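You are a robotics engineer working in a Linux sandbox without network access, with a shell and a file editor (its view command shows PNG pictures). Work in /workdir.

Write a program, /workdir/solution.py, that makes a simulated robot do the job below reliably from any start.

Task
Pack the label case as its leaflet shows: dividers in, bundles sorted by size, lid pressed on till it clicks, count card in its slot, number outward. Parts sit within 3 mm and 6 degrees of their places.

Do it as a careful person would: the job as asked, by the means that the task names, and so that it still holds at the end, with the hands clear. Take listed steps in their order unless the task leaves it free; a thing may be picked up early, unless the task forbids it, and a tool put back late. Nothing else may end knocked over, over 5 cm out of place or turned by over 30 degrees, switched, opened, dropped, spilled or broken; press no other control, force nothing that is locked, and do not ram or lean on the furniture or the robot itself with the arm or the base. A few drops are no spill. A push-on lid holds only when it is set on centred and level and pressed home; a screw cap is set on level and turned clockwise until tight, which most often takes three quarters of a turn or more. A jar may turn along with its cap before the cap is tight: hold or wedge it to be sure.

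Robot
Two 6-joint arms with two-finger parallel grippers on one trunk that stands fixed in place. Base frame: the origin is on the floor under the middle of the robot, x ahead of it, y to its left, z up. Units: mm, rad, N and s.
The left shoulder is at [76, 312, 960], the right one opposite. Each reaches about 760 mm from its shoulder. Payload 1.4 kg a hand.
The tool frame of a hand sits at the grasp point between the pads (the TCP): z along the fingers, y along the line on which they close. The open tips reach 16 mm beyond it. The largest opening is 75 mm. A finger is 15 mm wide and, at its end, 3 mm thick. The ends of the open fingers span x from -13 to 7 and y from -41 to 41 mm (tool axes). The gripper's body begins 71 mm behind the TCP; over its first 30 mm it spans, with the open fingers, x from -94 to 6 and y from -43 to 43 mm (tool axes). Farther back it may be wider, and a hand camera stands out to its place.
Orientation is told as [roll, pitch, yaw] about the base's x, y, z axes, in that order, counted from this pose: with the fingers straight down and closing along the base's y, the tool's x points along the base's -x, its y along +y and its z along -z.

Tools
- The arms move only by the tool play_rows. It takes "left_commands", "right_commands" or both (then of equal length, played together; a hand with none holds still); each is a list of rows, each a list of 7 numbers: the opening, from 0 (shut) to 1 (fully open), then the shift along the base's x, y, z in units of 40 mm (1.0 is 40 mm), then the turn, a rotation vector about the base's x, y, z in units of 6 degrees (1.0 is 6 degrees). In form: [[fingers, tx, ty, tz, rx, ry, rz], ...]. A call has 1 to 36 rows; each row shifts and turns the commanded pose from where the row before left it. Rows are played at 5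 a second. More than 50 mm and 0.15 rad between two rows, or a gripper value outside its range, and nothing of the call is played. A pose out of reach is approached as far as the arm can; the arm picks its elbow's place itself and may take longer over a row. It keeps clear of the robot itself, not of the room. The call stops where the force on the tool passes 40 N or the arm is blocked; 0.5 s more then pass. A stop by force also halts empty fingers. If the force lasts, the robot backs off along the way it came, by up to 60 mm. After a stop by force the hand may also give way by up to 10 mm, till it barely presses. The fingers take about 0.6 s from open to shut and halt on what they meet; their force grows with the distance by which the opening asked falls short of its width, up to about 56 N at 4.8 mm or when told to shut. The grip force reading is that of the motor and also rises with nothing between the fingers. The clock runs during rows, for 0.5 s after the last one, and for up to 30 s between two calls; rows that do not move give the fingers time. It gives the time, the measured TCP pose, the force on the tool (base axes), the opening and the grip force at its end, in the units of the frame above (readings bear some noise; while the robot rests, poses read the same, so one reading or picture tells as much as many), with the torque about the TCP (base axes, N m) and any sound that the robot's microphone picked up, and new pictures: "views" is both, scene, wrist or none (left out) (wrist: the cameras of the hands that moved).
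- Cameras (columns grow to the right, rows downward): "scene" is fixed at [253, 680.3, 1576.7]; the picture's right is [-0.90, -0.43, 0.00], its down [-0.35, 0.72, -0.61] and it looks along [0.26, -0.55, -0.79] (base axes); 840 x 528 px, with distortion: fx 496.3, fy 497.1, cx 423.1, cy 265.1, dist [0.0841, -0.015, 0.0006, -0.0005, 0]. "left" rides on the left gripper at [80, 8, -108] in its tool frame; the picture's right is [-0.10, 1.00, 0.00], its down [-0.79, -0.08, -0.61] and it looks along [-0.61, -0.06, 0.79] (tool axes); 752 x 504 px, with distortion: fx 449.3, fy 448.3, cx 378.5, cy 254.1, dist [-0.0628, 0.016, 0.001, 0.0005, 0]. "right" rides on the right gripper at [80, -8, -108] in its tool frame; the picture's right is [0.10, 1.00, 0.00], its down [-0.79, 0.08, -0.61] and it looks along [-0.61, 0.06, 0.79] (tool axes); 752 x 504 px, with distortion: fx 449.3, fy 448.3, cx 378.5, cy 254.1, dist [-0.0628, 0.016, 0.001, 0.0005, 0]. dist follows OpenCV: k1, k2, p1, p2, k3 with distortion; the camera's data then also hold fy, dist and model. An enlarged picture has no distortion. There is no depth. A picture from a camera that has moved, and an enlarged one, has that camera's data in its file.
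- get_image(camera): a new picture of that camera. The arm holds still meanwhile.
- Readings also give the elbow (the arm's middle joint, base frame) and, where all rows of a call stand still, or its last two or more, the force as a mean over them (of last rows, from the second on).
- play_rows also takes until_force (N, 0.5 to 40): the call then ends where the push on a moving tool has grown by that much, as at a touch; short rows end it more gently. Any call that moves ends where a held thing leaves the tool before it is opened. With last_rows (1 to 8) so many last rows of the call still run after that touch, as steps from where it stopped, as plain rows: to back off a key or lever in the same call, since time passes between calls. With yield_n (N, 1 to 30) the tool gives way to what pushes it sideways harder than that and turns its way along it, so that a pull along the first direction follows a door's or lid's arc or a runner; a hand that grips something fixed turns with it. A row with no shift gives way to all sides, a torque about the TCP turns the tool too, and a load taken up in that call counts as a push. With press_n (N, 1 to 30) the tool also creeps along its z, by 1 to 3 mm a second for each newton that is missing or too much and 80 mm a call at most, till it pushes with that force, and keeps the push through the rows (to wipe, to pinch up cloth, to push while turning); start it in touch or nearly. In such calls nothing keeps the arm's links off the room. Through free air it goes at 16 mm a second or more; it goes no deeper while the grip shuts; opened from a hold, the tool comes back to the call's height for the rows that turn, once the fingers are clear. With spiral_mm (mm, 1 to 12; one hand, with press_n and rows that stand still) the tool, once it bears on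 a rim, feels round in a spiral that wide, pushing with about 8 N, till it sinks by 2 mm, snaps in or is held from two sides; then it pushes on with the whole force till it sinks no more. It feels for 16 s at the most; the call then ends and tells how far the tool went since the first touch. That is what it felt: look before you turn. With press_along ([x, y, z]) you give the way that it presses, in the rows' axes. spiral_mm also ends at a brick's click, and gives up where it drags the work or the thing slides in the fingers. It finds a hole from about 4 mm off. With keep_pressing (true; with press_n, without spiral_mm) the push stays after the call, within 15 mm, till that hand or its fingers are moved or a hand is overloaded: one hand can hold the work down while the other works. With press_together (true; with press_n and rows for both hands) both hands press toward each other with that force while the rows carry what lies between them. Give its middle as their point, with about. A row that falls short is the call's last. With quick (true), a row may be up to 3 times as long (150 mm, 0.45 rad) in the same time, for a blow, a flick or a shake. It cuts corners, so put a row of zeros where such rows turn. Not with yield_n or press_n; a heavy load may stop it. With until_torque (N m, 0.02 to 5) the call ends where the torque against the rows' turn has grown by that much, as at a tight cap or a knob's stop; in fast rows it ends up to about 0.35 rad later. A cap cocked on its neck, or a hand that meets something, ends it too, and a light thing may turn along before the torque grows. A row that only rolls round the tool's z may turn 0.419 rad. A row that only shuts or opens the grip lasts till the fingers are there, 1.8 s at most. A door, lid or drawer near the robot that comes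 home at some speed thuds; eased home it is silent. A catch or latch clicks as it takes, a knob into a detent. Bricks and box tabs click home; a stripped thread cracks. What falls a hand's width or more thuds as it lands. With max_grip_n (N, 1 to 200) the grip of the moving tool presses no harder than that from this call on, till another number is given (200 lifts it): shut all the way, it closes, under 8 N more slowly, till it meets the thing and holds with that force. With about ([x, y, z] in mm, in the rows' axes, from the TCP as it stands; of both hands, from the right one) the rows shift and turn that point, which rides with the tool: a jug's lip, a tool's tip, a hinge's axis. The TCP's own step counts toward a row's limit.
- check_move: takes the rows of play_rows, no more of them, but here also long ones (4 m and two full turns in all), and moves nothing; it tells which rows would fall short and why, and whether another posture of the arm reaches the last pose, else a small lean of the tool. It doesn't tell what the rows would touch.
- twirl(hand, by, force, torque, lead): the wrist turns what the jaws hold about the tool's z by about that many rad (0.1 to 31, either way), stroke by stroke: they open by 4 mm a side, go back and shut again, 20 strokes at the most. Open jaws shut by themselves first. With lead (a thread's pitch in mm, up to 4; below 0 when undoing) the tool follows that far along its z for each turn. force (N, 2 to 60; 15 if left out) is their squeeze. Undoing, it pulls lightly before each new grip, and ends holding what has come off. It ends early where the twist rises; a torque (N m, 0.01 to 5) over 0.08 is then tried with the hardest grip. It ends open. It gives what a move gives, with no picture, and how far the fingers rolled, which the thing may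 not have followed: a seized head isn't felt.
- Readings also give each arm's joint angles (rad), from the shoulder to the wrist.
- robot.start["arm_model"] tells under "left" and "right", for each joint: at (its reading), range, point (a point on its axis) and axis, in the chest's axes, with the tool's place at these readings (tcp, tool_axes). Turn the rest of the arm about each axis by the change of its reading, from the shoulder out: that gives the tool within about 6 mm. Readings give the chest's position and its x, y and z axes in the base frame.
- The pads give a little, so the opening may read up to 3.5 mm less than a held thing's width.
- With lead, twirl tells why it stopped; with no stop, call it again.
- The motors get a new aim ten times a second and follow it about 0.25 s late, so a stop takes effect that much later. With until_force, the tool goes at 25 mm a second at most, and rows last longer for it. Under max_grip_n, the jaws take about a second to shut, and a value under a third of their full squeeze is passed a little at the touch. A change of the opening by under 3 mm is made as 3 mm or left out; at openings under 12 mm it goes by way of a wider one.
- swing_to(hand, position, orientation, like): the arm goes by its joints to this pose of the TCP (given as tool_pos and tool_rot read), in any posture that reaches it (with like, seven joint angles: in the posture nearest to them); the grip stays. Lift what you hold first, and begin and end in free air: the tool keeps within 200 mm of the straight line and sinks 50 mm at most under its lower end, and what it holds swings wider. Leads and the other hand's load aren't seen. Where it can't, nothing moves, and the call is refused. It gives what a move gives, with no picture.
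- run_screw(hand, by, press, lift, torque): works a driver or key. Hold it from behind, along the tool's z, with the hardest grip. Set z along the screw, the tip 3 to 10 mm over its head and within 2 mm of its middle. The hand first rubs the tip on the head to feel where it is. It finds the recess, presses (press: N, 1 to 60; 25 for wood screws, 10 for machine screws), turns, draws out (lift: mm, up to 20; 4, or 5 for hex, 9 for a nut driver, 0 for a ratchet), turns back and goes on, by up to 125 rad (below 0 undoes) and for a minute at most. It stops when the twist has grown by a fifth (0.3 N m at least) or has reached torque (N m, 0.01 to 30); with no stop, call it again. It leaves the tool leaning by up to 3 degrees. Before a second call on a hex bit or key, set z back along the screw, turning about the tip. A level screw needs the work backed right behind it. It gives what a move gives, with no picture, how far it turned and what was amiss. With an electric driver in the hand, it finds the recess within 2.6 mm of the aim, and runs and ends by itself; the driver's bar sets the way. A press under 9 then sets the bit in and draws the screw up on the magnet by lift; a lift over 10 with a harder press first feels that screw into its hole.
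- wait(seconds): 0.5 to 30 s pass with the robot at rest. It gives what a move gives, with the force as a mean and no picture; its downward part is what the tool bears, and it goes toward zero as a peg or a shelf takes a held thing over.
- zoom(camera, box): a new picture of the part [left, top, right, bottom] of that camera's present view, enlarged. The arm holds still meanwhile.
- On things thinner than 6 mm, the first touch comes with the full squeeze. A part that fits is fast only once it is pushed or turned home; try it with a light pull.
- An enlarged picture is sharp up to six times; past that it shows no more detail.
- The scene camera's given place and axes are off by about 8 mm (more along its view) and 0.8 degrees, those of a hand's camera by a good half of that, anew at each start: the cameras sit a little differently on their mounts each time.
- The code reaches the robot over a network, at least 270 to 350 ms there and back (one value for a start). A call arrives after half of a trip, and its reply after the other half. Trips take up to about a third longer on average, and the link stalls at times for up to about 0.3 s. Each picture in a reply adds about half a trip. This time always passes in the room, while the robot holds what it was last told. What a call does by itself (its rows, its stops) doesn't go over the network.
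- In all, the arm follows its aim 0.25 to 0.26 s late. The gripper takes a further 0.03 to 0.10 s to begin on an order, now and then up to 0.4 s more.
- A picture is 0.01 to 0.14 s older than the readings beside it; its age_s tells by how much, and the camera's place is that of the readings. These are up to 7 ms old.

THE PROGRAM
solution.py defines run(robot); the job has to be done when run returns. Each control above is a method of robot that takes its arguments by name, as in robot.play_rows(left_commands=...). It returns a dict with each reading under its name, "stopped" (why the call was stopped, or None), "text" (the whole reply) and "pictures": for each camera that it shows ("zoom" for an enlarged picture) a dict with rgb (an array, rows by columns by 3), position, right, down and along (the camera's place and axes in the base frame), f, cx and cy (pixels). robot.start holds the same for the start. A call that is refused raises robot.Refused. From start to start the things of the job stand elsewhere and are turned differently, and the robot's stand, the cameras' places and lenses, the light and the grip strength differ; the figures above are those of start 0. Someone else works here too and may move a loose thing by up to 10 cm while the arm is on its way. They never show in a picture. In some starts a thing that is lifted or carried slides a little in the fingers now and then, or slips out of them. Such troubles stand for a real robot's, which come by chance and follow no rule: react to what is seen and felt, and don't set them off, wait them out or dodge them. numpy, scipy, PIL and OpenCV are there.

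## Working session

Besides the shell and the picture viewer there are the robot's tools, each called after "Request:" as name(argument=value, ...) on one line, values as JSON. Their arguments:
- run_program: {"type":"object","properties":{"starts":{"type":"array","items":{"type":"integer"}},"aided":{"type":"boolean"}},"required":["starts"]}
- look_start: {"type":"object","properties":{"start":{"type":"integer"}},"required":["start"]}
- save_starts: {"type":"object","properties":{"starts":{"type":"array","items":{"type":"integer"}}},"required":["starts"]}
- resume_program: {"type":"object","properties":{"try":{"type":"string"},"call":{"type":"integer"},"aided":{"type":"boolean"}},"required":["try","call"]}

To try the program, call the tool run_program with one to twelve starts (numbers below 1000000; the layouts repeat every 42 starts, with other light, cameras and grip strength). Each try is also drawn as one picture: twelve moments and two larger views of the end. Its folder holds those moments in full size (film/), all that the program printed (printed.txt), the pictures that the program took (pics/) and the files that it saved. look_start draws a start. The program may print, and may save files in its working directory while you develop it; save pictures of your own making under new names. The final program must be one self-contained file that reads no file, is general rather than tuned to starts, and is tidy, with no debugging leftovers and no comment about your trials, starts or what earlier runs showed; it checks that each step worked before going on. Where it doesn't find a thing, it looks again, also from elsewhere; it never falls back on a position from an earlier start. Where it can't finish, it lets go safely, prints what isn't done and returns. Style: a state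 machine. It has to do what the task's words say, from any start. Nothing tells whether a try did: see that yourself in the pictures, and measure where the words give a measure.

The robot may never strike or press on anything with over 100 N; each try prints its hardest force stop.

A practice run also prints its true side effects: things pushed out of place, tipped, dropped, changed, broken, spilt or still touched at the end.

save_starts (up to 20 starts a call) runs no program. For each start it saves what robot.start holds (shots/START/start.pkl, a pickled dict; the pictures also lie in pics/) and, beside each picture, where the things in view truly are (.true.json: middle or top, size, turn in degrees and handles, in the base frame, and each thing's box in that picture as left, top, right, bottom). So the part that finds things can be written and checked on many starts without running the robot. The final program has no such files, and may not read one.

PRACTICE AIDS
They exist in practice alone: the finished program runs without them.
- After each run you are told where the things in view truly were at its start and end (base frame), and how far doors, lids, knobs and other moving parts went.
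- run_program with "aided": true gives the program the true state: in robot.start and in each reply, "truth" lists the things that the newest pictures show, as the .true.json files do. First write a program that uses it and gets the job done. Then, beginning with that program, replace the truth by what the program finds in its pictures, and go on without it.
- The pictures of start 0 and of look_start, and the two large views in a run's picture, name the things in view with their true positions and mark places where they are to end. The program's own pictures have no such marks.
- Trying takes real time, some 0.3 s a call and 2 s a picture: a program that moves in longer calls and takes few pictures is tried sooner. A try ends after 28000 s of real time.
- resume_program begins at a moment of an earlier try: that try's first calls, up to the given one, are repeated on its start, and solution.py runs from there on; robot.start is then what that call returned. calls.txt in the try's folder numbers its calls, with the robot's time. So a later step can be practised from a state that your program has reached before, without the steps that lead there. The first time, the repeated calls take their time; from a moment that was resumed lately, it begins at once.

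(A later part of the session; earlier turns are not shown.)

```bash
cd /workdir/dev && cat src/60_planning.py
```

```text
# ----------------------------------------------------------------------------------- planning

TIP_CORNERS = np.array([[6, 0, 15.5], [-5.2, 0, 15.2]])
PAD, PAD_TO_CAMERA = np.array([0.4, 0, 11]), np.array([0.56, 0, -0.83])
# For each kind: how far its top is gripped, and how far above its place it may be let go.
GRIP_DEPTH = dict.fromkeys(SIZES, 7.0) | dict(divider=9.0, card=13.0, lid=13.0, case=7.0)
RELEASE_HEIGHT = dict.fromkeys(SIZES, 11.0) | dict(divider=6.0, card=4.0, lid=0.0)
# Where things with a handle are taken: the middle of its top, and its width.
HANDLES = dict(lid=((0, 0, 35.6), 56.0), case=((0, 141.8, RIM), 3.25))
RELAY_COST, EDGE_GRIP_COST, FAIR_COST = 3.0, 5.0, 5.5
EASY_REACH, CRUISE_HEIGHT = 620.0, 62.0
# By how much the pads may be askew to a thing that they close on, when it can't be reached squarely.
SKEWS = (0, -0.1, 0.1, -0.2, 0.2, -0.28, 0.28, -0.35, 0.35)

Plan = namedtuple("Plan", "arm thing grip approach width gap target deed cost")


@functools.lru_cache
def hand_points(opening):
    """Points on the fingers, the body and the camera of a hand, in its tool axes."""
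    points = []
    for z, count in ((15.5, 4), (10, 3), (4, 3), (-3, 3), (-12, 4), (-24, 4), (-38, 5), (-55, 5)):
        thickness = np.interp(z, FINGER[:5, 2], FINGER[:5, 1])
        across = np.linspace(-5.2 - 0.9 * (15.5 - z), 6, count)
        sides = [s * min(opening / 2 + t, 46) for s in (-1, 1) for t in (0, thickness)]
        points += itertools.product(across, sides, [z])
    points += itertools.product((-94, -70, -45, 6), np.linspace(-43, 43, 7), [-71])
    return np.r_[points + [(65, 0, -114), (40, 0, -120)], HAND_BULK]


def surroundings(robot_frame):
    """Boxes to keep out of: the feet of the arms, the slab that they stand on, and the bench away from the board."""
    own = [box("case", (-20, 120), (y - 70, y + 70), (0, 1100)) for y in (-300, 300)]
    own += [box("case", (-100, 150), (-600, 600), (0, 853))]
    bench = [box("case", (205, 500), (-700, 700), (BENCH, 300)), box("case", (-160, 205), (-700, -362), (BENCH, 50)),
             box("case", (-300, 205), (-700, -420), (BENCH, 90)), box("case", (-300, 205), (400, 700), (BENCH, 110))]
    return [b._replace(pose=robot_frame @ b.pose) for b in own] + bench


class Relief:
    """A height map of boxes, grown by several margins, for telling how much room a pose leaves."""
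    MARGINS, ORIGIN = (12, 7, 4, 2, 1), np.array([-700, -700])

    def __init__(self, boxes):
        heights, self.layers = np.full((1050, 1400), BENCH, np.float32), {}
        for corners in sorted((apply(b.pose, CORNERS * b.half) for b in boxes), key=lambda c: c[:, 2].max()):
            cells = (corners[:, :2] - self.ORIGIN)[:, ::-1].round().astype(np.int32)
            cv2.fillConvexPoly(heights, cv2.convexHull(cells), float(corners[:, 2].max()))
        for margin in range(1, max(self.MARGINS) + 1):
            heights = cv2.dilate(heights, cv2.getStructuringElement((cv2.MORPH_RECT, cv2.MORPH_CROSS)[margin % 2], (3, 3)))
            if margin in self.MARGINS:
                self.layers[margin] = heights + margin

    def cells(self, points):
        index = np.moveaxis((points[..., :2] - self.ORIGIN + 0.5).astype(int), -1, 0)
        return np.ravel_multi_index(index, self.layers[1].shape, mode="clip")

    def lift(self, poses, points, floor):
        """For each pose, how far it has to rise for the points to keep the widest margin, and above a floor."""
        placed = apply(poses, points)
        heights = np.maximum(self.layers[max(self.MARGINS)].ravel()[self.cells(placed)], floor)
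        return np.maximum((heights - placed[..., 2]).max(1), 0)

    def room(self, poses, points):
        """For each pose, the widest margin that the points keep when carried there."""
        found = np.zeros(len(poses))
        for part in np.array_split(np.arange(len(poses)), 1 + len(poses) // 2000):
            placed = apply(poses[part], points)
            cells, z = self.cells(placed), placed[..., 2]
            for margin in self.MARGINS:
                clear = (z > self.layers[margin].ravel()[cells]).all(1)
                found[part[clear]] = margin
                part, cells, z = part[~clear], cells[~clear], z[~clear]
        return found

    def free_spots(self, count):
        """The middles of the widest empty patches of the board."""
        distance = cv2.distanceTransform((np.abs(self.layers[1] - 1) < 0.5).astype(np.uint8), cv2.DIST_L2, 5)
        for _ in range(count):
            _, widest, _, at = cv2.minMaxLoc(distance)
            if widest > 27:
                cv2.circle(distance, at, 55, 0, -1)
                yield self.ORIGIN + at[::-1]


@functools.lru_cache
def grips_on(kind):
    """The grips to choose from: tool poses in the thing's axes, widths, and whether each can serve to pack it."""
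    half, flips = Thing(kind, None).half, turn(Z, [0, np.pi])[:, None]
    top, width = HANDLES.get(kind, (half * Z, 2 * half[1]))
    found = []
    for way, width in [(np.eye(4), width)] + [(turn(Z, np.pi / 2), 2 * half[0])] * (kind == "divider"):
        leans = np.radians(np.arange(-48 if kind in SIZES else -54, 46, 3))
        tools = (flips @ way @ turn(Y, leans) @ FINGERS_DOWN @ pose(-PAD)).reshape(-1, 4, 4)
        tools[:, 2, 3] -= GRIP_DEPTH[kind] + apply(tools, TIP_CORNERS)[..., 2].min(1)
        found += [(tool, width, True) for tool in pose(top) @ tools]
    if kind in SIZES:
        for way, width in ((turn(Z, np.pi / 2), 2 * half[0]), (np.eye(4), 2 * half[1]), (turn(X, np.pi / 2), 2 * half[2])):
            tools = way @ flips @ turn(Y, np.radians(np.arange(0, 360, 10))) @ FINGERS_DOWN @ pose(-PAD - 3 * Z)
            found += [(tool, width, False) for tool in tools.reshape(-1, 4, 4)]
    return tuple(map(np.array, zip(*found)))


def backed_off(tool, distance):
    """The tool raised as steeply as the plane of its pads allows."""
    closing = tool[..., :3, 1]
    up = Z - closing * closing[..., 2:]
    return pose(distance * up / np.maximum(length(up), 0.1)[..., None]) @ tool


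class Planner:
    """Chooses grips, set-down places, viewpoints and paths among the things as they now lie."""

    def __init__(self, place, arms, without=(), shunned=()):
        self.place, self.arms, self.shunned = place, arms, shunned
        things = [t for t in place.others(place.robot) if t not in without]
        boxes = [b._replace(pose=t.pose @ b.pose) for t in things for b in SHAPES[t.kind]]
        self.relief = Relief(boxes + surroundings(place.robot.pose))

    def strain(self, arm, tools, openings):
        """How awkward each tool pose is for an arm: leaning, stretched, near a joint's limit, hemmed in, or like one that failed."""
        shape, tools = tools.shape[:-2], tools.reshape(-1, 4, 4)
        openings, costs = np.broadcast_to(openings, shape).ravel(), np.full(len(tools), np.inf)
        index = np.flatnonzero((tools[:, 2, 2] < -0.55) & (np.abs(tools[:, 2, 1]) < 0.65))
        if len(index):
            leeway = np.minimum(arm.leeway(tools[index]), arm.leeway(backed_off(tools[index], 35)))
            index, leeway = index[leeway > 0.06], leeway[leeway > 0.06]
            costs[index] = np.arccos(np.minimum(-tools[index, 2, 2], 1)) ** 2 + 3 * np.maximum(0.25 - leeway, 0)
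            costs[index] += 3 * np.maximum(STRETCHED_ELBOW - arm.joints_for(tools[index])[:, 2], 0)
        for opening in np.unique(openings[index]):
            same = index[openings[index] == opening]
            room = np.minimum(*(self.relief.room(backed_off(tools[same], up), hand_points(opening)) for up in (0, 12)))
            costs[same] += np.where(room > 0, 1.5 / np.maximum(room, 1), np.inf)
        for tool in self.shunned:
            costs += 2 * (np.abs(tools - tool) < (0.2, 0.2, 0.2, 20)).all((1, 2))
        return costs.reshape(shape)

    def picks(self, arm, thing, poses):
        """For each pose and grip: the least cost of picking up, with the tool pose and finger gap that give it."""
        grips, widths, _ = grips_on(thing.kind)
        thin = thing.kind in PLATES
        skews = SKEWS if thin else SKEWS[:7] if thing.kind in SIZES and len(poses) == 1 else SKEWS[:1]
        pivot, axes = pose((thing.half[2] - GRIP_DEPTH[thing.kind] / 2) * Z), np.cross(grips[:, :3, 1], Z)
        ways = [(skew, gap, pivot @ turn(skew * axes) @ inverse(pivot) @ grips) for skew in skews for gap in (7.0, 3.5)]
        costs = np.array([self.strain(arm, poses[:, None] @ tools, widths + 2 * gap) + 60 * skew ** 2 + 2 / gap
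                          for skew, gap, tools in ways])
        return costs.min(0) + EDGE_GRIP_COST * thin * (widths > 10), costs.argmin(0), ways

    def puts(self, arm, thing, poses, final, choice=None):
        """For each pose and grip: the least cost of setting down, with the pose in which the thing is let go."""
        grips, widths, packs = choice or grips_on(thing.kind)
        thin = thing.kind in PLATES
        tips = np.array((0, -0.07, 0.07, -0.14, 0.14) if thin else (0,) if final else (0, -0.25, 0.25, -0.5, 0.5))
        if thin:
            foot = pose(-thing.half[2] * Z)
            targets = poses @ (foot @ turn(X, tips) @ inverse(foot))[:, None]
        else:
            targets = poses @ turn(X, tips)[:, None]
            targets[..., 2, 3] += thing.reach(targets) - thing.reach(poses)
        tools = pose(final * RELEASE_HEIGHT[thing.kind] * Z) @ targets[:, :, None] @ grips
        costs = self.strain(arm, tools, np.maximum(widths + 5, 13)) + ((200 if thin else 4) * tips ** 2)[:, None, None]
        costs += (thin + final) * 2 * np.maximum(0.6 - tools[..., 2, :3] @ PAD_TO_CAMERA, 0)
        costs[..., final & ~packs] = np.inf
        return costs.min(0), targets[costs.argmin(0), np.arange(len(poses))[:, None]]

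    def resting_places(self, thing, step, count):
        """The poses in which a thing could be set down on its way: plates in an empty holder or slot, bundles on the board."""
        if thing.kind in PLATES:
            stands = [pose((*middle, thing.half[2])) @ turn(Z, np.pi / 2) for middle, kind in HOLDERS.items()
                      if thing.kind in (kind, "card")]
            stands += [self.place.case.pose @ STEPS[1].goal] * (step is STEPS[0])
            return np.array([stand @ turned for stand in stands if not self.place.taken(stand) for turned in turn(Z, [0, np.pi])])
        upright = thing.pose[2, 2] > 0.75
        spots = list(self.relief.free_spots(count if upright else count // 2)) * (thing.kind != "lid")
        turns = turn(Z, np.radians(np.arange(0, 360, 20)))[:, None] @ turn(X, [0] if upright else [0, np.pi / 2, -np.pi / 2])
        return np.array([pose((*spot, thing.reach(turned))) @ turned for spot in spots for turned in turns.reshape(-1, 4, 4)])

    def transfer(self, thing, step, relays):
        """The first move of the cheapest way to pack a thing, with so many places to choose from for setting it down on the way."""
        grips, widths, _ = grips_on(thing.kind)
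        goals = self.place.case.pose @ step.goal @ thing.twins()
        rests = self.resting_places(thing, step, relays) if relays else []
        ahead = {arm: self.puts(arm, thing, goals, True) for arm in self.arms}
        if len(rests):
            packing, setting = ahead, {arm: self.puts(arm, thing, rests, False) for arm in self.arms}
            taking = {arm: self.picks(arm, thing, rests)[0] for arm in self.arms}
            for _ in range(2):
                onward = RELAY_COST + np.min([(taking[arm] + ahead[arm][0].min(0)).min(1) for arm in self.arms], 0)
                ahead = {arm: (np.r_[packing[arm][0], setting[arm][0] + onward[:, None]],
                               np.r_[packing[arm][1], setting[arm][1]]) for arm in self.arms}
        plans = []
        for arm, (costs, targets) in ahead.items():
            picking, chosen, ways = self.picks(arm, thing, thing.pose[None])
            node, grip = np.unravel_index((picking + costs).argmin(), costs.shape)
            _, gap, tools = ways[chosen[0, grip]]
            final = node < len(goals)
            target = (inverse(self.place.case.pose) if final else np.eye(4)) @ targets[node, grip]
            plans.append(Plan(arm, thing, grips[grip], tools[grip], widths[grip], gap, target, "pack" if final else "relay",
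                              picking[0, grip] + costs[node, grip]))
        return min(plans, key=lambda plan: plan.cost)

    def refuge(self, plan, step, origin):
        """The easiest pose in which to set the held thing down again; at worst where it came from, tilted as it is now."""
        thing, in_hand = plan.thing, self.place.in_hand
        poses = np.array([origin, *self.resting_places(thing, step, 12)])
        costs, targets = self.puts(plan.arm, thing, poses, False, (inverse(in_hand)[None], np.array([plan.width]), np.array([True])))
        if np.isfinite(costs.min()):
            return targets[np.argmin(costs[:, 0] + length((poses - origin)[:, :3, 3]) / 300), 0]
        tilted = origin @ plan.approach @ in_hand
        return pose(origin[:3, 3] + (thing.reach(tilted) - thing.reach(origin)) * Z, tilted[:3, :3])

    def slide(self, thing, body, poses, costs):
        """The cheapest plan for sliding a body to one of several poses, by a thing that is part of it."""
        outline, steps = body.outline() * (1, 1, 0) + (10 - body.middle[2]) * Z, difference(poses, body.pose)
        for share in (0.25, 0.5, 0.75, 1):
            costs = np.where(self.relief.room(nudged(body.pose, share * steps), outline) >= 2, costs, np.inf)
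        grips, widths, _ = grips_on(thing.kind)
        targets, plans = poses @ inverse(body.pose) @ thing.pose, []
        for arm in self.arms:
            picking, chosen, ways = self.picks(arm, thing, thing.pose[None])
            total = picking + self.strain(arm, targets[:, None] @ grips, widths + 14) + costs[:, None]
            node, grip = np.unravel_index(total.argmin(), total.shape)
            plans.append(Plan(arm, thing, grips[grip], grips[grip], widths[grip], ways[chosen[0, grip]][1], targets[node],
                              "slide", total[node, grip]))
        return min(plans, key=lambda plan: plan.cost)

    def stretch(self, cases):
        """How far beyond its easy reach the arm beside the holders would find the farther divider's place."""
        return np.maximum(length((apply(cases, DIVIDER_Y[0] * Y) - self.arms[0].stand[:3, 3])[..., :2]) - EASY_REACH, 0)

    def lid_aside(self, lid):
        """A plan for making way for the case, with the lid's handle out of the line of sight to the dividers."""
        spots = list(itertools.product(range(-166, -120, 3), range(-90, 91, 10), [lid.middle[2]]))
        poses = pose(spots) @ turn(Z, np.pi * (lid.pose[0, 0] < 0))
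        return self.slide(lid, lid, poses, poses[:, 0, 3] / 5 + np.abs(poses[:, 1, 3] + 30) / 20)

    def case_nearer(self):
        poses = pose([(x, y, 0) for x in range(-81, 1, 3) for y in range(0, 61, 10)])
        return self.slide(self.place.case, self.place.case, poses, self.stretch(pose(25 * X) @ poses) / 5 + length(poses[:, :2, 3]) / 50)

    def case_for_card(self, lid, card):
        """A plan for putting the closed case where the card's slot is easy to reach."""
        spots = list(itertools.product(range(-120, 1, 30), range(-30, 61, 30), [0]))
        turns = np.radians([-20, -10, 0, 10])
        poses = (pose(spots)[:, None] @ turn(Z, turns)).reshape(-1, 4, 4)
        costs = np.min([(self.picks(arm, card, card.pose[None])[0] + self.puts(arm, card, poses @ STEPS[-1].goal, True)[0]).min(1)
                        for arm in self.arms], 0)
        return self.slide(lid, self.place.case, poses, np.minimum(costs, 20) + length(poses[:, :2, 3]) / 300 + np.abs(poses[:, 0, 1]))

    def case_home(self, lid):
        poses = pose(np.arange(-30, 1, 10)[:, None] * X)
        return self.slide(lid, self.place.case, poses, length(poses[:, :2, 3]) / 40)

    def viewpoint(self, arms, spot, sight, distance=290):
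        """An arm and a tool pose that show a spot above the fingertips, as nearly along sight as can be."""
        turns = turn(Z, np.radians(np.arange(-105, 106, 15)))[:, None] @ turn(Y, np.radians(np.arange(-35, 31, 5)))
        found = []
        for arm in arms:
            ahead = arm.mount[:3, :3] @ [0, -0.25, 0.968]
            tools = pose(spot) @ turns.reshape(-1, 4, 4) @ FINGERS_DOWN @ pose(-arm.mount[:3, 3] - distance * ahead)
            costs = self.strain(arm, tools, WIDE_OPEN) - 6 * tools[:, :3, :3] @ ahead @ sight / length(sight) - tools[:, 1, 1]
            found.append((costs.min(), arm, tools[costs.argmin()]))
        cost, arm, tool = min(found, key=lambda f: f[0])
        return (arm, tool) if np.isfinite(cost) else None

    def path(self, arm, goal):
        """Tool poses that lead up, across and down to a goal, high enough to clear even things that have been moved."""
        points, held = hand_points(round(max(arm.width, arm.opening))), self.place.held
        if held:
            points = np.r_[points, apply(self.place.in_hand, held.outline())]
        ends, found = arm.joints_for(np.array([arm.tool, goal])), []
        count = 3 + int(max(np.ptp(ends, axis=0).max() / 0.12, length(goal[:3, 3] - arm.tool[:3, 3]) / 30))
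        shares = np.linspace(0, 1, 3 * count - 2)
        floor = CRUISE_HEIGHT if length((goal - arm.tool)[:2, 3]) > 25 else BENCH
        for ahead in (0, 40, -40, 90):
            tools = arm.tool_for(np.linspace(*ends, len(shares)))
            tools[:, 0, 3] += ahead * np.sin(np.pi * shares)
            tools[:, 2, 3] = np.linspace(arm.tool[2, 3], goal[2, 3], len(shares))
            for _ in range(3):
                lifts = np.pad(self.relief.lift(arm.within_reach(tools), points, floor), 5)
                heights = tools[:, 2, 3] + np.lib.stride_tricks.sliding_window_view(lifts, 11).max(1)
                tools[:, 2, 3] = np.minimum(np.maximum.accumulate(heights), np.maximum.accumulate(heights[::-1])[::-1])
            tools = arm.within_reach(tools)
            cost = tools[:, 2, 3].max() + abs(ahead) / 4 + 50 * self.relief.lift(tools, points, BENCH).max()
            found.append((cost - 2000 * min(arm.leeway(tools).min(), 0), tools[::3]))
        return [*min(found, key=lambda f: f[0])[1], goal]
```

```bash
cd /workdir/runs && grep -h -E "DROP|LIES|LAND" 022_*/out.txt | cut -c1-200 | head -50; sed -n 985,1003p 023_start138/out.txt | cut -c1-230; grep -n "lid" 023_start138/out.txt | sed -n 1,60p | cut -c1-170 | tail -32; cat 022_start13/solution.py | head -70
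```

```text
DROP divider [-18.39 197.29  98.81]
DROP divider [ 15.84 226.52 100.38]
DROP divider [-25.58 227.71  98.21]
DROP divider [ 20.54 212.22  99.17]
DROP card [-29.65 -56.43 110.98]
DROP divider [38.68 82.2  98.51]
DROP divider [-12.03 129.34 103.77]
DROP divider [ -6.12 196.03  98.33]
DROP divider [ 17.82 162.34  97.88]
DROP card [-54.29 205.99 105.88]
DROP divider [ -6.19 -21.16  98.42]
DROP divider [  4.4  114.06  98.54]
DROP card [-23.49 -25.27 109.38]
DROP divider [ -3.26  43.05 102.93]
DROP divider [  4.66 113.95 100.37]
DROP card [-15.68  28.26 109.1 ]
DROP divider [  4.71  52.79 100.82]
DROP divider [-0.92 89.36 96.52]
DROP card [-39.07 -84.15 108.03]
DROP divider [ -7.56 116.78 102.79]
DROP divider [ -3.86  91.09 101.17]
   #669 t1068.5 l n12 g75 d [-25.5   34.51   1.75] w 74.9 0.0 F [-3.2, 2.0, -0.4]   
  L219 #670 tool [-165.22    3.58   93.8 ] lag 0.9 case [-43.18  -0.27] -0.68 b1.00/114 c0.67/515
  again lid False 0.24/220 at [-146.66  -29.82   12.2 ] [-0.  0. -1.] moved [0. 0. 0.] [0. 0. 0.]  ERR [-5.1 -1.8  0.2]
   #671 t1072.9 l n13 g75 d [-16.7 -35.4  -1.8] w 74.9 0.0 F [-2.2, 1.4, 0.0]   
  L220 #672 tool [-183.8   -30.16   92.47] lag 1.0 case [-42.92  -0.34] -0.84 b0.78/95 c0.69/420
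  again lid True 0.85/292 at [-139.17  -28.86   12.16] [ 0. -0. -0.] moved [ 7.49  0.95 -0.04] [ 0.  -0.1  0.1]  ERR [ 2.4 -0.9  0.2]
== choose #672 real 1697 cpu 106
PLAN step 11 lid at [-139.  -29.   12.] left w 56.0 gap 7.0 pack cost 6.47 grip [  0. -42.   0.] skew 0 target [ 0.  0. 20.] [ 0.  0. -0.]
== approach #672 real 1697 cpu 106
   #673 t1076.6 l n9 g70 d [ 41.02   1.33 -18.04] w 69.8 0.1 F [2.4, -1.6, -0.3]   
  L221 #674 tool [-145.98  -28.23   78.86] lag -0.8 case [-42.77  -0.45] -0.81 b0.70/94 c0.70/409
  again lid True 0.64/208 at [-138.95  -29.01   12.34] [ 0. -0. -1.] moved [ 0.23 -0.15  0.17] [ 0.1 -0.3 -0.3]  ERR [ 2.7 -1.   0.3]
== grasp #674 real 1701 cpu 106
   #675 t1078.9 l n2 g70 d [-0.06 -0.59 -7.37] w 69.8 0.1 F [-0.8, -0.4, 0.1]   
   #676 t1080.7 l n4 g70 d [ -0.45   0.   -22.33] w 69.8 0.1 F [0.3, 0.5, 1.7] {'until_force': 15}  
   #677 t1082.7 l n2 g0 d [0. 0. 0.] w 55.4 53.1 F [0.4, 0.3, 0.3] {'max_grip_n': 200}  
   #678 t1084.4 l n4 g0 d [ 0.08  0.16 18.22] w 55.4 52.8 F [0.8, -1.3, -2.2]   
== carry #678 real 1710 cpu 106
   #679 t1087.0 l n10 g0 d [97.64 25.75 22.77] w 0.0 38.4 F [-0.8, -0.6, -0.3]  STOP stopped in row 6 (left hand): the held thing left the tool; the commanded pose is now the measured one EXTRA {'stopped in row 6 (left hand)': 'th
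268:  L43 #166 tool [-60.59  82.6   53.36] lag -2.5 case [-51.03   2.47] 0.81 b0.71/153 c0.96/509 h0.29/72 h0.47/73 off [-4.21  1.28 12.74] [ 0.48  0.83 -0.35] slide [2.1
270:  L44 #168 tool [-59.59  82.22  54.02] lag -2.1 case [-51.07   2.48] 0.78 b0.68/150 c0.97/510 h0.25/72 h0.41/79 off [-3.15  0.83 13.41] [ 0.23  0.68 -0.22] slide [2.1
272:  L45 #170 tool [-59.38  81.12  53.75] lag -2.5 case [-51.03   2.49] 0.81 b0.70/149 c0.97/513 h0.24/72 h0.33/79 off [-2.82 -0.45 13.18] [-0.14  0.37 -0.41] slide [2.1
274:  L46 #172 tool [-58.89  81.03  54.67] lag -2.3 case [-51.06   2.58] 0.77 b0.69/150 c0.98/509 h0.25/72 h0.32/75 off [-2.21 -0.55 14.12] [-0.02  0.06 -0.08] slide [2.1
281:  L47 #179 tool [-57.43  81.35  42.75] lag 1.5 case [-50.98   2.68] 0.79 b0.80/127 c0.96/518 h0.40/48 h0.40/48 off [-0.59 -0.48  2.25] [-0.23 -0.48  0.03] slide [2.16
303:  L50 #192 tool [-57.19  98.61  70.91] lag 0.8 case [-51.33   2.69] 0.68 b0.59/239 c0.97/322 h0.81/135 h0.82/136 off [ 0.78 -0.58 32.71] [-0.04 -0.14  0.28] slide [0.
306:  L51 #194 tool [-59.39 100.83  66.25] lag -1.1 case [-51.32   2.73] 0.72 b0.58/245 c0.96/343 h0.93/135 h0.89/136 off [-1.47  1.61 28.02] [0.01 0.14 0.12] slide [0.84
308:  L52 #196 tool [-58.42 101.73  67.28] lag -0.6 case [-51.25   2.76] 0.75 b0.57/247 c0.96/330 h0.92/135 h0.90/136 off [-0.47  2.46 29.06] [-0.02  0.04  0.1 ] slide [0
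310:  L53 #198 tool [-58.08 101.61  62.38] lag 1.6 case [-51.29   2.71] 0.75 b0.57/243 c0.96/343 h0.93/135 h0.88/136 off [-0.    2.37 24.19] [-0.13 -0.23  0.13] slide [0.
312:  L54 #200 tool [-58.37 101.66  59.96] lag 0.5 case [-51.27   2.67] 0.72 b0.57/241 c0.94/357 h0.88/135 h0.88/136 off [-0.43  2.46 21.78] [-0.09 -0.1   0.18] slide [0.
314:  L55 #202 tool [-58.93 101.6   54.77] lag -0.4 case [-51.31   2.49] 0.78 b0.56/239 c0.95/387 h0.84/135 h0.86/136 off [-0.88  2.61 16.54] [-0.01  0.02  0.13] slide [0
316:  L56 #204 tool [-58.19  99.15  56.07] lag 0.8 case [-51.29   2.49] 0.80 b0.58/230 c0.95/383 h0.85/135 h0.87/136 off [-0.12  0.14 17.85] [-0.05 -0.01 -0.02] slide [0.
320:  L57 #208 tool [-58.41  98.71  47.41] lag -0.4 case [-51.12   2.64] 0.83 b0.67/215 c0.95/444 h0.81/115 h0.85/116 off [-0.58 -0.45  9.21] [-0.07  0.23 -0.09] slide [0
342:  L60 #221 tool [-58.16 128.81  69.79] lag 0.2 case [-51.53   2.76] 0.89 b0.53/318 c0.87/244 h0.85/131 h0.85/131 off [ 0.62  1.14 32.94] [-0.08 -0.24  0.21] slide [ 0
345:  L61 #223 tool [-58.51 128.85  67.78] lag 0.8 case [-51.43   2.79] 0.89 b0.51/319 c0.84/246 h0.77/131 h0.78/131 off [ 0.43  1.15 30.96] [-0.07 -0.21  0.2 ] slide [ 0
347:  L62 #225 tool [-60.21 129.14  59.36] lag 1.0 case [-51.4    2.74] 0.82 b0.61/320 c0.88/269 h0.75/128 h0.74/128 off [-1.49  1.5  22.53] [-0.04 -0.14  0.3 ] slide [ 0
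349:  L63 #227 tool [-60.07 128.92  53.61] lag -0.3 case [-51.55   2.6 ] 0.82 b0.61/324 c0.84/299 h0.75/126 h0.75/126 off [-1.24  1.44 16.79] [ 0.01 -0.06  0.32] slide [ 
351:  L64 #229 tool [-58.68 128.34  53.91] lag 0.2 case [-51.49   2.64] 0.82 b0.61/317 c0.90/296 h0.74/127 h0.76/127 off [ 0.07  0.79 17.08] [ 0.   -0.07  0.02] slide [ 0
355:  L65 #233 tool [-59.73 128.38  46.04] lag 0.0 case [-51.44   2.6 ] 0.86 b0.65/283 c0.93/320 h0.94/103 h0.94/103 off [-1.08  0.89  9.22] [ 0.09  0.13 -0.04] slide [ 0
376:  L68 #245 tool [-56.48  62.85  71.66] lag 1.2 case [-51.3    2.82] 0.74 b0.70/120 c0.94/278 h0.78/135 h0.84/135 off [ 1.79  3.6  32.71] [-0.7   0.69  0.11] slide [ 1
379:  L69 #247 tool [-58.52  58.75  67.37] lag -0.8 case [-51.37   2.35] 0.75 b0.71/114 c0.93/332 h0.77/134 h0.76/135 off [-0.03  0.18 28.44] [-0.29  0.33 -0.02] slide [ 
381:  L70 #249 tool [-59.18  56.49  67.55] lag -1.0 case [-51.37   2.28] 0.79 b0.73/112 c0.95/337 h0.83/134 h0.81/136 off [-0.54 -1.89 28.64] [ 0.    0.1  -0.13] slide [ 
383:  L71 #251 tool [-58.68  55.13  61.72] lag 1.1 case [-51.25   2.38] 0.76 b0.74/105 c0.94/359 h0.83/135 h0.83/135 off [-0.14 -3.37 22.83] [ 0.   -0.08 -0.19] slide [ 1
385:  L72 #253 tool [-59.28  56.34  55.74] lag -0.3 case [-50.9    2.96] 0.72 b0.78/97 c0.95/395 h0.76/135 h0.74/136 off [-1.16 -2.76 16.84] [-0.04 -0.06 -0.23] slide [ 1
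387:  L73 #255 tool [-58.75  58.79  54.53] lag -1.1 case [-50.83   2.97] 0.75 b0.76/105 c0.95/387 h0.74/135 h0.73/136 off [-0.72 -0.29 15.62] [-0.02  0.09  0.05] slide [ 
391:  L74 #259 tool [-58.62  59.15  46.83] lag -0.5 case [-50.93   2.63] 0.76 b0.90/86 c0.94/436 h0.83/110 h0.81/112 off [-0.45  0.46  7.96] [0.07 0.13 0.18] slide [ 1.05
413:  L77 #272 tool [-208.02 -220.91   67.43] lag 1.4 case [-51.67   2.07] 0.77 b0.98/104 c0.94/17 h0.90/126 h0.98/140 off [ 1.55  0.65 32.21] [-0.53 -0.56  0.13] slide [
416:  L78 #274 tool [-209.89 -221.4    42.64] lag 1.2 case [-51.67   2.07] 0.77 b0.97/113 c0.00/0 h0.92/143 h0.92/143 off [-0.61  0.48  7.44] [-0.05 -0.12  0.11] slide [ 
420:  L79 #278 tool [-210.19 -223.63   34.7 ] lag 0.3 case [-51.67   2.07] 0.77 b0.97/112 c0.00/0 h0.99/113 h0.99/117 off [-0.91 -1.76 -0.53] [-0.06 -0.09  0.24] slide [ 
450:  L84 #295 tool [-57.07  29.68  71.32] lag 0.6 case [-51.34   2.26] 0.68 b1.00/67 c0.99/277 h0.77/128 h0.80/128 off [-0.08 -0.74 33.35] [-0.42 -0.01 -0.2 ] slide [1.7
453:  L85 #297 tool [-57.22  28.23  67.68] lag -0.2 case [-51.37   2.09] 0.71 b1.00/67 c0.96/322 h0.74/123 h0.77/132 off [-0.14 -1.8  29.74] [0.03 0.04 0.21] slide [1.66 
455:  L86 #299 tool [-57.93  27.9   58.58] lag -0.1 case [-51.28   1.87] 0.80 b1.00/60 c0.96/372 h0.63/131 h0.76/132 off [ 0.45 -1.99 20.46] [-0.23  0.48  0.13] slide [0.
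import sys,os,importlib.util
os.environ.setdefault('OMP_NUM_THREADS','1'); os.environ.setdefault('OPENBLAS_NUM_THREADS','1'); sys.path.insert(0,'/workdir/dev')
for n in('packer','wrap'):
    s=importlib.util.spec_from_file_location(n,f'/workdir/dev/live/{n}.py'); m=sys.modules[n]=importlib.util.module_from_spec(s); s.loader.exec_module(m)
def run(robot): m.run_logged(robot)
from packer import *
def main(P):
    rng=np.random.default_rng(int(abs(P.robot.start['left_tool_pos'][0])*10))
    P.locate(); arm=P.arms[0]
    for spot in ((-15,190),(-110,290),(-130,30)): P.take_stock(spot,[arm])
    for k in (0,1,12):
        P.step=STEPS[k]; P.index=k
        plans=[Planner(P.place,[arm],[t]).transfer(t,P.step,0) for t in P.loose(P.step.kind) if t.middle[1]>240]
        P.plan=min(plans,key=lambda p:p.cost)
        if not np.isfinite(P.plan.cost): continue
        P.approach(); P.grasp()
        path=P.planner().path(arm,P.aim(32*Z)); n=rng.integers(2,len(path)-1)
        play=arm.play
        def dropping(steps,**o):
            rows=np.c_[np.zeros(len(steps)),steps/np.repeat([40,np.radians(6)],3)]; rows[-2:,0]=.15
            arm.note(P.robot.play_rows(left_commands=rows.tolist())); arm.command=arm.reading
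        arm.play=dropping; arm.move(*path[:n+1],pace=32); arm.play=play
        t=P.place.held; P.place.held=None; P.place.things.remove(t); spot=arm.tool[:3,3]*(1,1,0); print('DROP',t.kind,arm.tool[:3,3])
        for sight in (OVERVIEW,OVERVIEW+.4*Y): 
            if P.face(spot,[arm],sight): P.observe()
def run(robot): m.run_logged(robot,main); print(os.getcwd())
```

View /workdir/runs/023_start138/film.png

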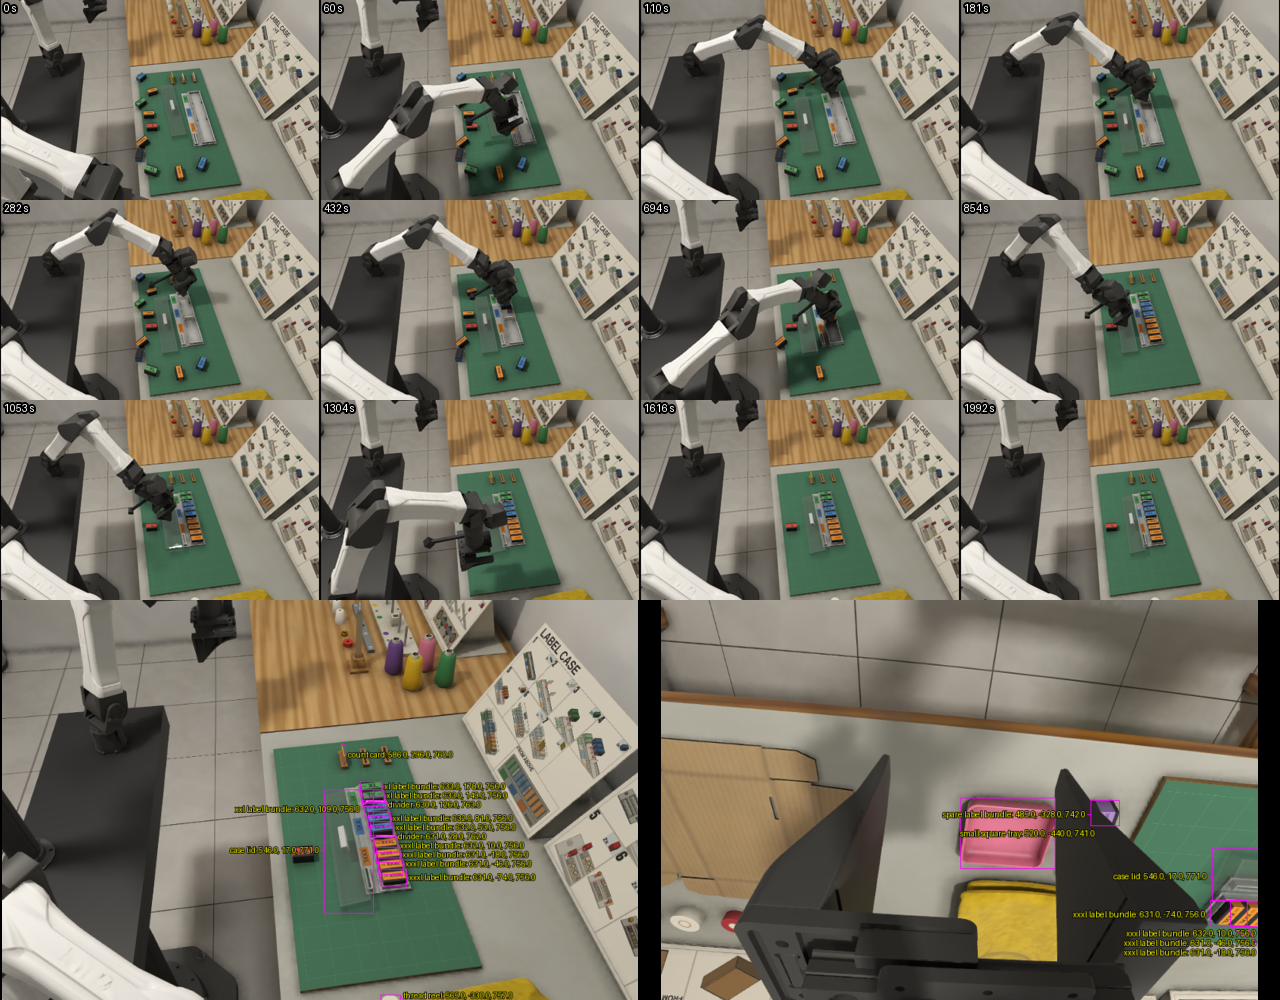

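```bash
cd /workdir/dev && cat src/30_vision.py
```

```text
# ------------------------------------------------------------------------------------- vision

# One finger's outline as the hand camera sees it (tool axes, y from the pad outwards): up the
# outer edge, over the tip and down the far edge of the pad.
FINGER = np.array([[6.04, 22.87, -49.0], [5.98, 13.22, -25.75], [5.88, 7.56, -11.94], [5.71, 6.13, -3.3],
                   [5.91, 2.59, 15.5], [5.0, 0.15, 15.57], [-5.22, 0.04, 15.21], [-17.84, 0.05, 1.17],
                   [-32.99, 1.1, -15.45], [-44.75, 1.91, -28.38]])

Probes = namedtuple("Probes", "points pixels normals contrast doubt")
Fit = namedtuple("Fit", "pose information share count")


def contrast(before, after):
    return np.log((after + 15) / (before + 15))


def hue_and_brightness(change):
    return change - change.mean(-1, keepdims=True), change.mean(-1)


def chroma(rgb):
    logs = np.log(np.asarray(rgb, np.float32) + 10)
    return logs - logs.mean(-1, keepdims=True)


class View:
    """A picture, with the pose that its camera is believed to have."""

    def __init__(self, picture):
        self.image = cv2.GaussianBlur(np.asarray(picture["rgb"], np.float32), (0, 0), 0.7)
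        self.size = np.array(self.image.shape[1::-1])
        self.lens = np.array([[picture["f"], 0, picture["cx"]],
                              [0, picture.get("fy", picture["f"]), picture["cy"]], [0, 0, 1.0]])
        self.distortion = np.array(picture.get("dist", np.zeros(5)), float)
        axes = Rotation.from_matrix(np.c_[picture["right"], picture["down"], picture["along"]]).as_matrix()
        self.pose = pose(picture["position"], axes)
        self.free = np.ones(self.image.shape[:2], np.uint8)

    @property
    def eye(self):
        return self.pose[:3, 3]

    def project(self, points):
        local = (points - self.eye) @ self.pose[:3, :3]
        depth = np.maximum(local[..., 2], 0.1)
        x, y, (k1, k2, p1, p2) = local[..., 0] / depth, local[..., 1] / depth, self.distortion[:4]
        r = np.minimum(x * x + y * y, 2.5)
        gain = 1 + k1 * r + k2 * r * r + 2 * p1 * np.clip(y, -2, 2) + 2 * p2 * np.clip(x, -2, 2)
        return np.stack([x * gain + p2 * r, y * gain + p1 * r], -1) * np.diag(self.lens)[:2] + self.lens[:2, 2]

    def rays(self, pixels):
        flat = cv2.undistortPoints(np.asarray(pixels, float).reshape(-1, 1, 2), self.lens, self.distortion)[:, 0]
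        rays = np.c_[flat, np.ones(len(flat))] @ self.pose[:3, :3].T
        return rays / length(rays)[:, None]

    def on_level(self, pixel, z):
        ray = self.rays(pixel)[0]
        return self.eye + ray * (z - self.eye[2]) / min(ray[2], -0.01)

    def shows(self, pixels):
        inside = ((pixels > 4) & (pixels < self.size - 5)).all(-1)
        index = np.clip(pixels, 0, self.size - 1).astype(int)
        return inside & (self.free[index[..., 1], index[..., 0]] > 0)

    def colours(self, pixels):
        grid = pixels.astype(np.float32).reshape(len(pixels), -1, 2)
        found = cv2.remap(self.image, grid, None, cv2.INTER_LINEAR, borderMode=cv2.BORDER_REPLICATE)
        return found.reshape(pixels.shape[:-1] + (3,))

    def hide_hand(self, tool, opening):
        """Marks the part of the picture that the hand's own fingers and body cover."""
        root = [[-80, 2, -60], [6, 2, -66], [6, 29, -66], [6, 28, -56]]
        outlines = [(np.r_[FINGER, root] + Y * opening / 2) * (1, side, 1) for side in (-1, 1)]
        outlines.append(np.array([[7, -45, -62], [7, 45, -62], [7, 45, -90], [7, -45, -90]]))
        covered = np.zeros_like(self.free)
        for outline in outlines:
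            cv2.fillPoly(covered, [self.project(apply(tool, outline)).round().astype(np.int32)], 1)
        self.free = 1 - cv2.dilate(covered, np.ones((9, 9)))

    def balanced(self):
        """The picture, tinted so that the green board has its usual colour."""
        rgb = self.image[::4, ::4].reshape(-1, 3)
        mat = rgb[length(chroma(rgb) - chroma(COLOURS["mat"])) < 0.17]
        return self.image * np.float32(COLOURS["mat"] / np.median(mat, 0) if len(mat) > 200 else 1)

    def materials(self):
        """A mask for each material, from the colour of each pixel."""
        rgb, names = self.balanced, BUNDLES + ("card", "mat", "wood", "case")
        hues, known = chroma(rgb), chroma([COLOURS[name] for name in names])
        nearest = (hues @ known.T - (known ** 2).sum(1) / 2).argmax(-1)
        masks = {name: nearest == index for index, name in enumerate(names)}
        brightness = rgb.max(-1)
        masks["cloth"] = (masks["case"] & (brightness < 75)) | (brightness < 28)
        masks["white"] = masks["case"] & (brightness > 85) & (length(hues - known[-1]) < 0.11)
        return {name: mask & (self.free > 0) for name, mask in masks.items()}

    def glossy_materials(self):
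        """The same masks, widened for gloss: it greys a bundle's cloth, and fades its band to the hue of wood or board."""
        rgb, masks, known = self.balanced, self.materials, chroma([COLOURS[name] for name in BUNDLES])
        nearest = (chroma(rgb) @ (known.T / length(known))).argmax(-1)
        faded = masks["wood"] | masks["mat"] & (rgb.max(-1) > 148)
        bands = {name: masks[name] | faded & (nearest == index) for index, name in enumerate(BUNDLES)}
        return masks | bands | dict(cloth=masks["cloth"] | masks["case"] & (rgb.max(-1) < 100))


def edge_probes(view, thing, others):
    """Points on the thing's edges that should show, with the change of colour expected across each."""
    ends = apply(thing.pose, thing.edges)
    spans = ends[:, 1] - ends[:, 0]
    pixels_per_mm = view.lens[0, 0] / np.maximum(length(ends.mean(1) - view.eye), 90)
    sizes = length(spans) * pixels_per_mm
    counts = np.clip(sizes / 8, 1 if len(ends) > 100 else np.clip(sizes / 2.5, 1, 12), 100).astype(int)
    edge = np.repeat(np.arange(len(ends)), counts)
    along = (np.arange(len(edge)) - (np.cumsum(counts) - counts)[edge] + 0.5) / counts[edge]
    points = ends[edge, 0] + along[:, None] * spans[edge]
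    pixels = view.project(points)
    tangents = (view.project(points + 0.001 * spans[edge]) - pixels) * 1000
    keep = view.shows(pixels) & (length(tangents) * np.minimum(along, 1 - along) > 2)
    solids = Solids([thing] + others)
    sight = points[keep] - view.eye
    depths = Solids([thing] + others, thing.kind != "case").cast(view.eye, sight / length(sight)[:, None])[0]
    keep[keep] = depths > length(sight) - 0.15
    if keep.sum() < 8:
        return None
    points, pixels, tangents = points[keep], pixels[keep], tangents[keep]
    normals = tangents[:, ::-1] * (-1, 1) / length(tangents)[:, None]
    (_, facing_a, seen_a), (_, facing_b, seen_b) = (solids.cast(view.eye, view.rays(pixels + k * normals)) for k in (-1.5, 1.5))
    change, shaded = contrast(seen_a, seen_b), np.minimum(facing_a[:, 2], facing_b[:, 2]) < 0.6
    doubt = 0.15 * shaded + 0.4 * (thing.kind == "divider")  # How bright a divider looks depends on the shadows.
    keep = length(change) > 0.06
    if keep.sum() < 8:
        return None
    return Probes(points[keep], pixels[keep], normals[keep], change[keep], doubt[keep])


def finger_probes(view, tool, opening):
    points, normals = [], []
    for side, k in itertools.product((-1, 1), range(len(FINGER) - 1)):
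        a, b = apply(tool, (FINGER[k:k + 2] + Y * opening / 2) * (1, side, 1))
        tangent = view.project(b) - view.project(a)
        count = max(6, int(length(tangent) / 5))
        along = np.linspace(0.05, 0.95, count) if length(b - a) > 5 else np.linspace(0.4, 0.6, count)
        points.append(a + along[:, None] * (b - a))
        normals.append(np.tile(side * tangent[::-1] * (-1, 1) / length(tangent), (count, 1)))
    points = np.concatenate(points)
    return Probes(points, view.project(points), np.concatenate(normals), np.full(points.shape, 0.8),
                  np.full(len(points), 0.15))


def edge_matches(view, probes, radius):
    """For each probe, the offsets along its normal of the likeliest edges, and their scores."""
    steps = np.arange(-radius - 3, radius + 4)
    lines = probes.pixels[:, None] + steps[:, None] * probes.normals[:, None]
    across = probes.normals[:, None, ::-1] * (1, -1)
    profile = sum(view.colours(lines + k * across) for k in (-1.5, 0, 1.5)) / 3
    slope = length(profile[:, 2:] - profile[:, :-2])
    before, here, after = slope[:, 1:-3], slope[:, 2:-2], slope[:, 3:-1]
    hue, brightness = hue_and_brightness(contrast(profile[:, 1:-5], profile[:, 5:-1]))
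    due_hue, due_brightness = hue_and_brightness(0.85 * probes.contrast[:, None])
    doubt = probes.doubt[:, None]
    misfit = (length(hue - due_hue) / (0.03 + 0.4 * length(due_hue) + 0.03 * (doubt > 0))) ** 2
    misfit += ((brightness - due_brightness) / (0.1 + 0.35 * np.abs(due_brightness) + 0.5 * length(due_hue) + doubt)) ** 2
    strength = np.minimum(np.hypot(2.5 * length(hue), brightness) / np.minimum(np.hypot(2.5 * length(due_hue), due_brightness), 0.15), 1)
    scores = np.exp(-0.5 * misfit) * strength ** 2 * ((here > before) & (here >= after) & (here > 3))
    offsets = steps[3:-3] + np.clip(0.5 * (before - after) / np.minimum(before - 2 * here + after, -1e-6), -1, 1)
    best = np.argsort(-scores, 1)[:, :5]
    return np.take_along_axis(offsets, best, 1), np.take_along_axis(scores, best, 1)


def fit_pose(view, probe, expected, covariance, radius, camera=False):
    """Fits a pose so that the edges given by probe(pose) fall on edges of the picture.

    The pose is a thing's, or with camera=True the view's own. It is drawn towards the expected
    one as the covariance allows; edges are first sought within radius pixels.
    """
    current, stiffness = expected, np.linalg.inv(covariance)
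    radii = [int(r) for r in (radius, radius / 2, radius / 5) if r >= 5] + [4, 3]
    for radius in radii:
        probes = probe(current)
        if probes is None:
            return Fit(expected, np.zeros((6, 6)), 0.0, 0)
        moved = view.project(probes.points + 0.05 * np.eye(3)[:, None]) - probes.pixels
        slopes = (moved * probes.normals).sum(2).T / 0.05
        slopes = np.c_[slopes, np.cross(probes.points - current[:3, 3], slopes)] * (-1 if camera else 1)
        offsets, scores = edge_matches(view, probes, radius)
        pull, step = stiffness @ difference(current, expected), np.zeros(6)
        for blur in np.geomspace(0.6 * radius, max(0.6, radius / 10), 14):
            votes = scores * np.exp(-0.5 * ((offsets - (slopes @ step)[:, None]) / blur) ** 2)
            total = votes.sum(1)
            weights = total / (total + 0.08) * np.sqrt(scores.max(1))
            weighted = slopes.T * weights / (2 * blur) ** 2
            targets = (votes * offsets).sum(1) / (total + 1e-12)
            step = np.linalg.solve(weighted @ slopes + stiffness, weighted @ targets - pull)
        current = nudged(current, step)
    hue, brightness = hue_and_brightness(probes.contrast)
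    matched = weights[np.hypot(2.5 * length(hue), brightness) > 0.15] > 0.35
    return Fit(current, weighted @ slopes, float(matched.sum() / max(len(matched), 1)), len(matched))


def fit_camera(view, landmark, others, expected, covariance, radius):
    """Fits the camera by a wide search, and close to where it is expected if that matches clearly better."""
    def probe(where):
        trial.pose = where
        return edge_probes(trial, landmark, others)

    trial = copy.copy(view)
    near, far = (fit_pose(trial, probe, expected, covariance, r, camera=True) for r in (4, radius))
    return near if near.share > far.share + 0.03 else far


def fit_thing(view, kind, expected, others, covariance, radius):
    """Fits a thing close to where it is expected, and from farther off if that matches clearly better."""
    near, far = (fit_pose(view, lambda where: edge_probes(view, Thing(kind, where), others), expected, covariance, r)
                 for r in (4, radius))
    return far if far.share > near.share + 0.03 else near


def loosened(fit, covariance):
    return fit._replace(information=fit.information @ np.linalg.inv(np.eye(6) + covariance @ fit.information))


def merged(fits):
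    first, information = fits[0].pose, sum(fit.information for fit in fits)
    pull = sum(fit.information @ difference(fit.pose, first) for fit in fits)
    step = np.linalg.solve(information + np.linalg.inv(spread(30, 0.1)), pull)
    return fits[0]._replace(pose=nudged(first, step), information=information)


def blobs(mask, least):
    """The middles and areas of the patches of a mask, largest first."""
    mask = cv2.morphologyEx(mask.astype(np.uint8), cv2.MORPH_CLOSE, np.ones((3, 3)))
    _, _, stats, middles = cv2.connectedComponentsWithStats(cv2.morphologyEx(mask, cv2.MORPH_OPEN, np.ones((3, 3))))
    return sorted(((m, s[4]) for m, s in zip(middles[1:], stats[1:]) if s[4] >= least), key=lambda b: -b[1])


def find_case(view, model, contents=()):
    """Seeks the size stickers in a view whose frame has z = 0 on the board.

    Returns the case's rough pose in that frame and the camera's fit in the case's own frame, or None.
    """
    def agreement(case, material, points):
        pixels = view.project(apply(case, points))
        shown = view.materials[material][tuple(pixels[view.shows(pixels)].astype(int).T[::-1])]
        return (shown.sum() + 1) / (len(shown) + 2)

    marks = {size: [(STICKER_X + x, middle + y, FLOOR) for x in (-7, 7) for y in range(-20, 21, 5)]
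             for size, middle in STICKER_Y.items()}
    marks["case"] = [(STICKER_X + x, y, FLOOR) for x in (-7, 0, 7) for y in (-22, -13, -4, 60, 70, 79)]
    marks["mat"] = [(x, y, 0) for x in (-85, -72, 60) for y in range(-200, 201, 20)]
    spots = {size: [view.on_level(m, FLOOR) for m, _ in blobs(view.materials[size], 20)[:10]] for size in SIZES}
    guesses = []
    for first, second in itertools.combinations(SIZES, 2):
        for a, b in itertools.product(spots[first], spots[second]):
            if abs(length(a - b) / (STICKER_Y[first] - STICKER_Y[second]) - 1) < 0.25:
                middle = (STICKER_X, (STICKER_Y[first] + STICKER_Y[second]) / 2, FLOOR)
                guesses.append(pose((a + b) / 2) @ turn(Z, np.arctan2(b[0] - a[0], a[1] - b[1])) @ inverse(pose(middle)))
    guesses.sort(key=lambda case: -sum(agreement(case, *mark) for mark in marks.items()))
    found = [(case, fit_camera(view, Thing(model, pose()), list(contents), inverse(case) @ view.pose, spread(30, 0.08), 40))
             for case in guesses[:3]]
    return max((f for f in found if f[1].share > 0.5 and f[1].count > 120), key=lambda f: f[1].share, default=None)


def resting_turns(kind):
    """The ways in which a thing of this kind may be found lying, flat or propped on an edge."""
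    half_turn, full_turn = (turn(Z, np.radians(np.arange(0, end, 10))) for end in (180, 360))
    if kind == UNKNOWN:
        return half_turn @ turn(X, np.pi / 2)
    if kind in BUNDLES:
        return np.concatenate([half_turn, half_turn @ turn(X, np.pi / 2), half_turn @ turn(Y, np.pi / 2),
                               full_turn @ turn(X, 0.4), full_turn @ turn(Y, 0.35)])
    return np.concatenate([half_turn @ turn(X, np.pi / 2), half_turn, full_turn @ turn(X, 0.9)])


def match_patch(view, kind, pixel, level):
    """The few poses of a thing that rests on a level that would best explain the coloured patch at a pixel."""
    shrink = min(1.0, length(view.on_level(pixel, level) - view.eye) / view.lens[0, 0])
    thing, boxes = Thing(kind, None), SHAPES[kind][:2 if kind in BUNDLES else 1]
    crop = np.array([[shrink, 0, 64 - shrink * pixel[0]], [0, shrink, 64 - shrink * pixel[1]]])
    evidence = [cv2.warpAffine((2 * view.glossy_materials[b.material].astype(np.float32) - 1) * view.free, crop, (128, 128))
                for b in boxes]
    found = []
    for turned in resting_turns(kind):
        height = level + thing.reach(turned)
        where = pose(view.on_level(pixel, height)) @ turned
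        eye, drawing = apply(inverse(where), view.eye), np.zeros((80, 80), np.uint8)
        for index, b in enumerate(boxes):
            corners = ((view.project(apply(where, CORNERS * b.half)) - pixel) * shrink + 40).round().astype(np.int32)
            for axis in (0, 2) if index else (0, 1, 2):
                if abs(eye[axis]) > b.half[axis]:
                    cv2.fillConvexPoly(drawing, cv2.convexHull(corners[CORNERS[:, axis] * eye[axis] > 0]), index + 1)
        scores = [cv2.matchTemplate(e, (drawing == index + 1).astype(np.float32), cv2.TM_CCORR) * (index + 1)
                  for index, e in enumerate(evidence)]
        _, best, _, at = cv2.minMaxLoc(sum(scores) * (scores[0] > 0))
        found.append((best, pose(view.on_level(pixel + (np.array(at) - 24) / shrink, height)) @ turned))
    return [where for score, where in sorted(found, key=lambda f: -f[0])[:3] if score > 100]


def match_lid(view, bare):
    """The pose of the lid that would best explain where the bare board looks paler than elsewhere."""
    green, half, cell = chroma(COLOURS["mat"]), SHAPES["lid"][0].half, 3
    paleness = (np.clip(1 - chroma(view.balanced) @ green / (green @ green), 0, 0.5) - 0.2) * bare * view.free
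    grid = np.moveaxis(np.mgrid[-480:300:cell, -480:480:cell, 2 * half[2]:2 * half[2] + 1], 0, -1)[:, :, 0]
    evidence = cv2.remap(paleness.astype(np.float32), view.project(grid).astype(np.float32), None, cv2.INTER_LINEAR)
    found = []
    for turned in turn(Z, np.radians(np.arange(0, 180, 2))):
        drawing = np.zeros((111, 111), np.float32)
        for border, value in ((12, -1), (0, 1)):
            corners = apply(turned, CORNERS * (half + border))[:, 1::-1] / cell + 55
            cv2.fillConvexPoly(drawing, cv2.convexHull(corners.round().astype(np.int32)), value)
        _, best, _, (column, row) = cv2.minMaxLoc(cv2.matchTemplate(evidence, drawing, cv2.TM_CCORR))
        found.append((best, pose(grid[row + 55, column + 55] - half[2] * Z) @ turned))
    return [where for score, where in sorted(found, key=lambda f: -f[0])[:1] if score > 150]


def shows_print(view, thing, axis, others):
    """Whether the thing's face on this axis that is turned to the camera is printed; None if it can't be told."""
    eye = apply(inverse(thing.pose), view.eye)
    side = np.sign(eye[axis]) * thing.half[axis]
    reach = (4, 16)[axis == 1]
    grid = [np.insert([a, b], axis, side) for b in np.linspace(-reach, reach, 9) for a in np.arange(-18.0, 19)]
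    points = apply(thing.pose, grid)
    sight, pixels = points - view.eye, view.project(points)
    shown = view.shows(pixels) & (Solids(others).cast(view.eye, sight / length(sight)[:, None])[0] > length(sight))
    steepness = (abs(eye[axis]) - abs(side)) / length(eye)
    if steepness < 0.25 or shown.mean() < 0.7:
        return None
    brightness = (np.log(view.colours(pixels).mean(1) + 5) * shown).reshape(9, -1)
    strokes = np.percentile(cv2.morphologyEx(brightness, cv2.MORPH_BLACKHAT, np.ones((1, 9))).ravel()[shown], 90)
    if strokes > 0.09:
        return True
    return False if strokes < 0.055 and steepness * view.lens[0, 0] > 0.7 * length(eye) else None
```

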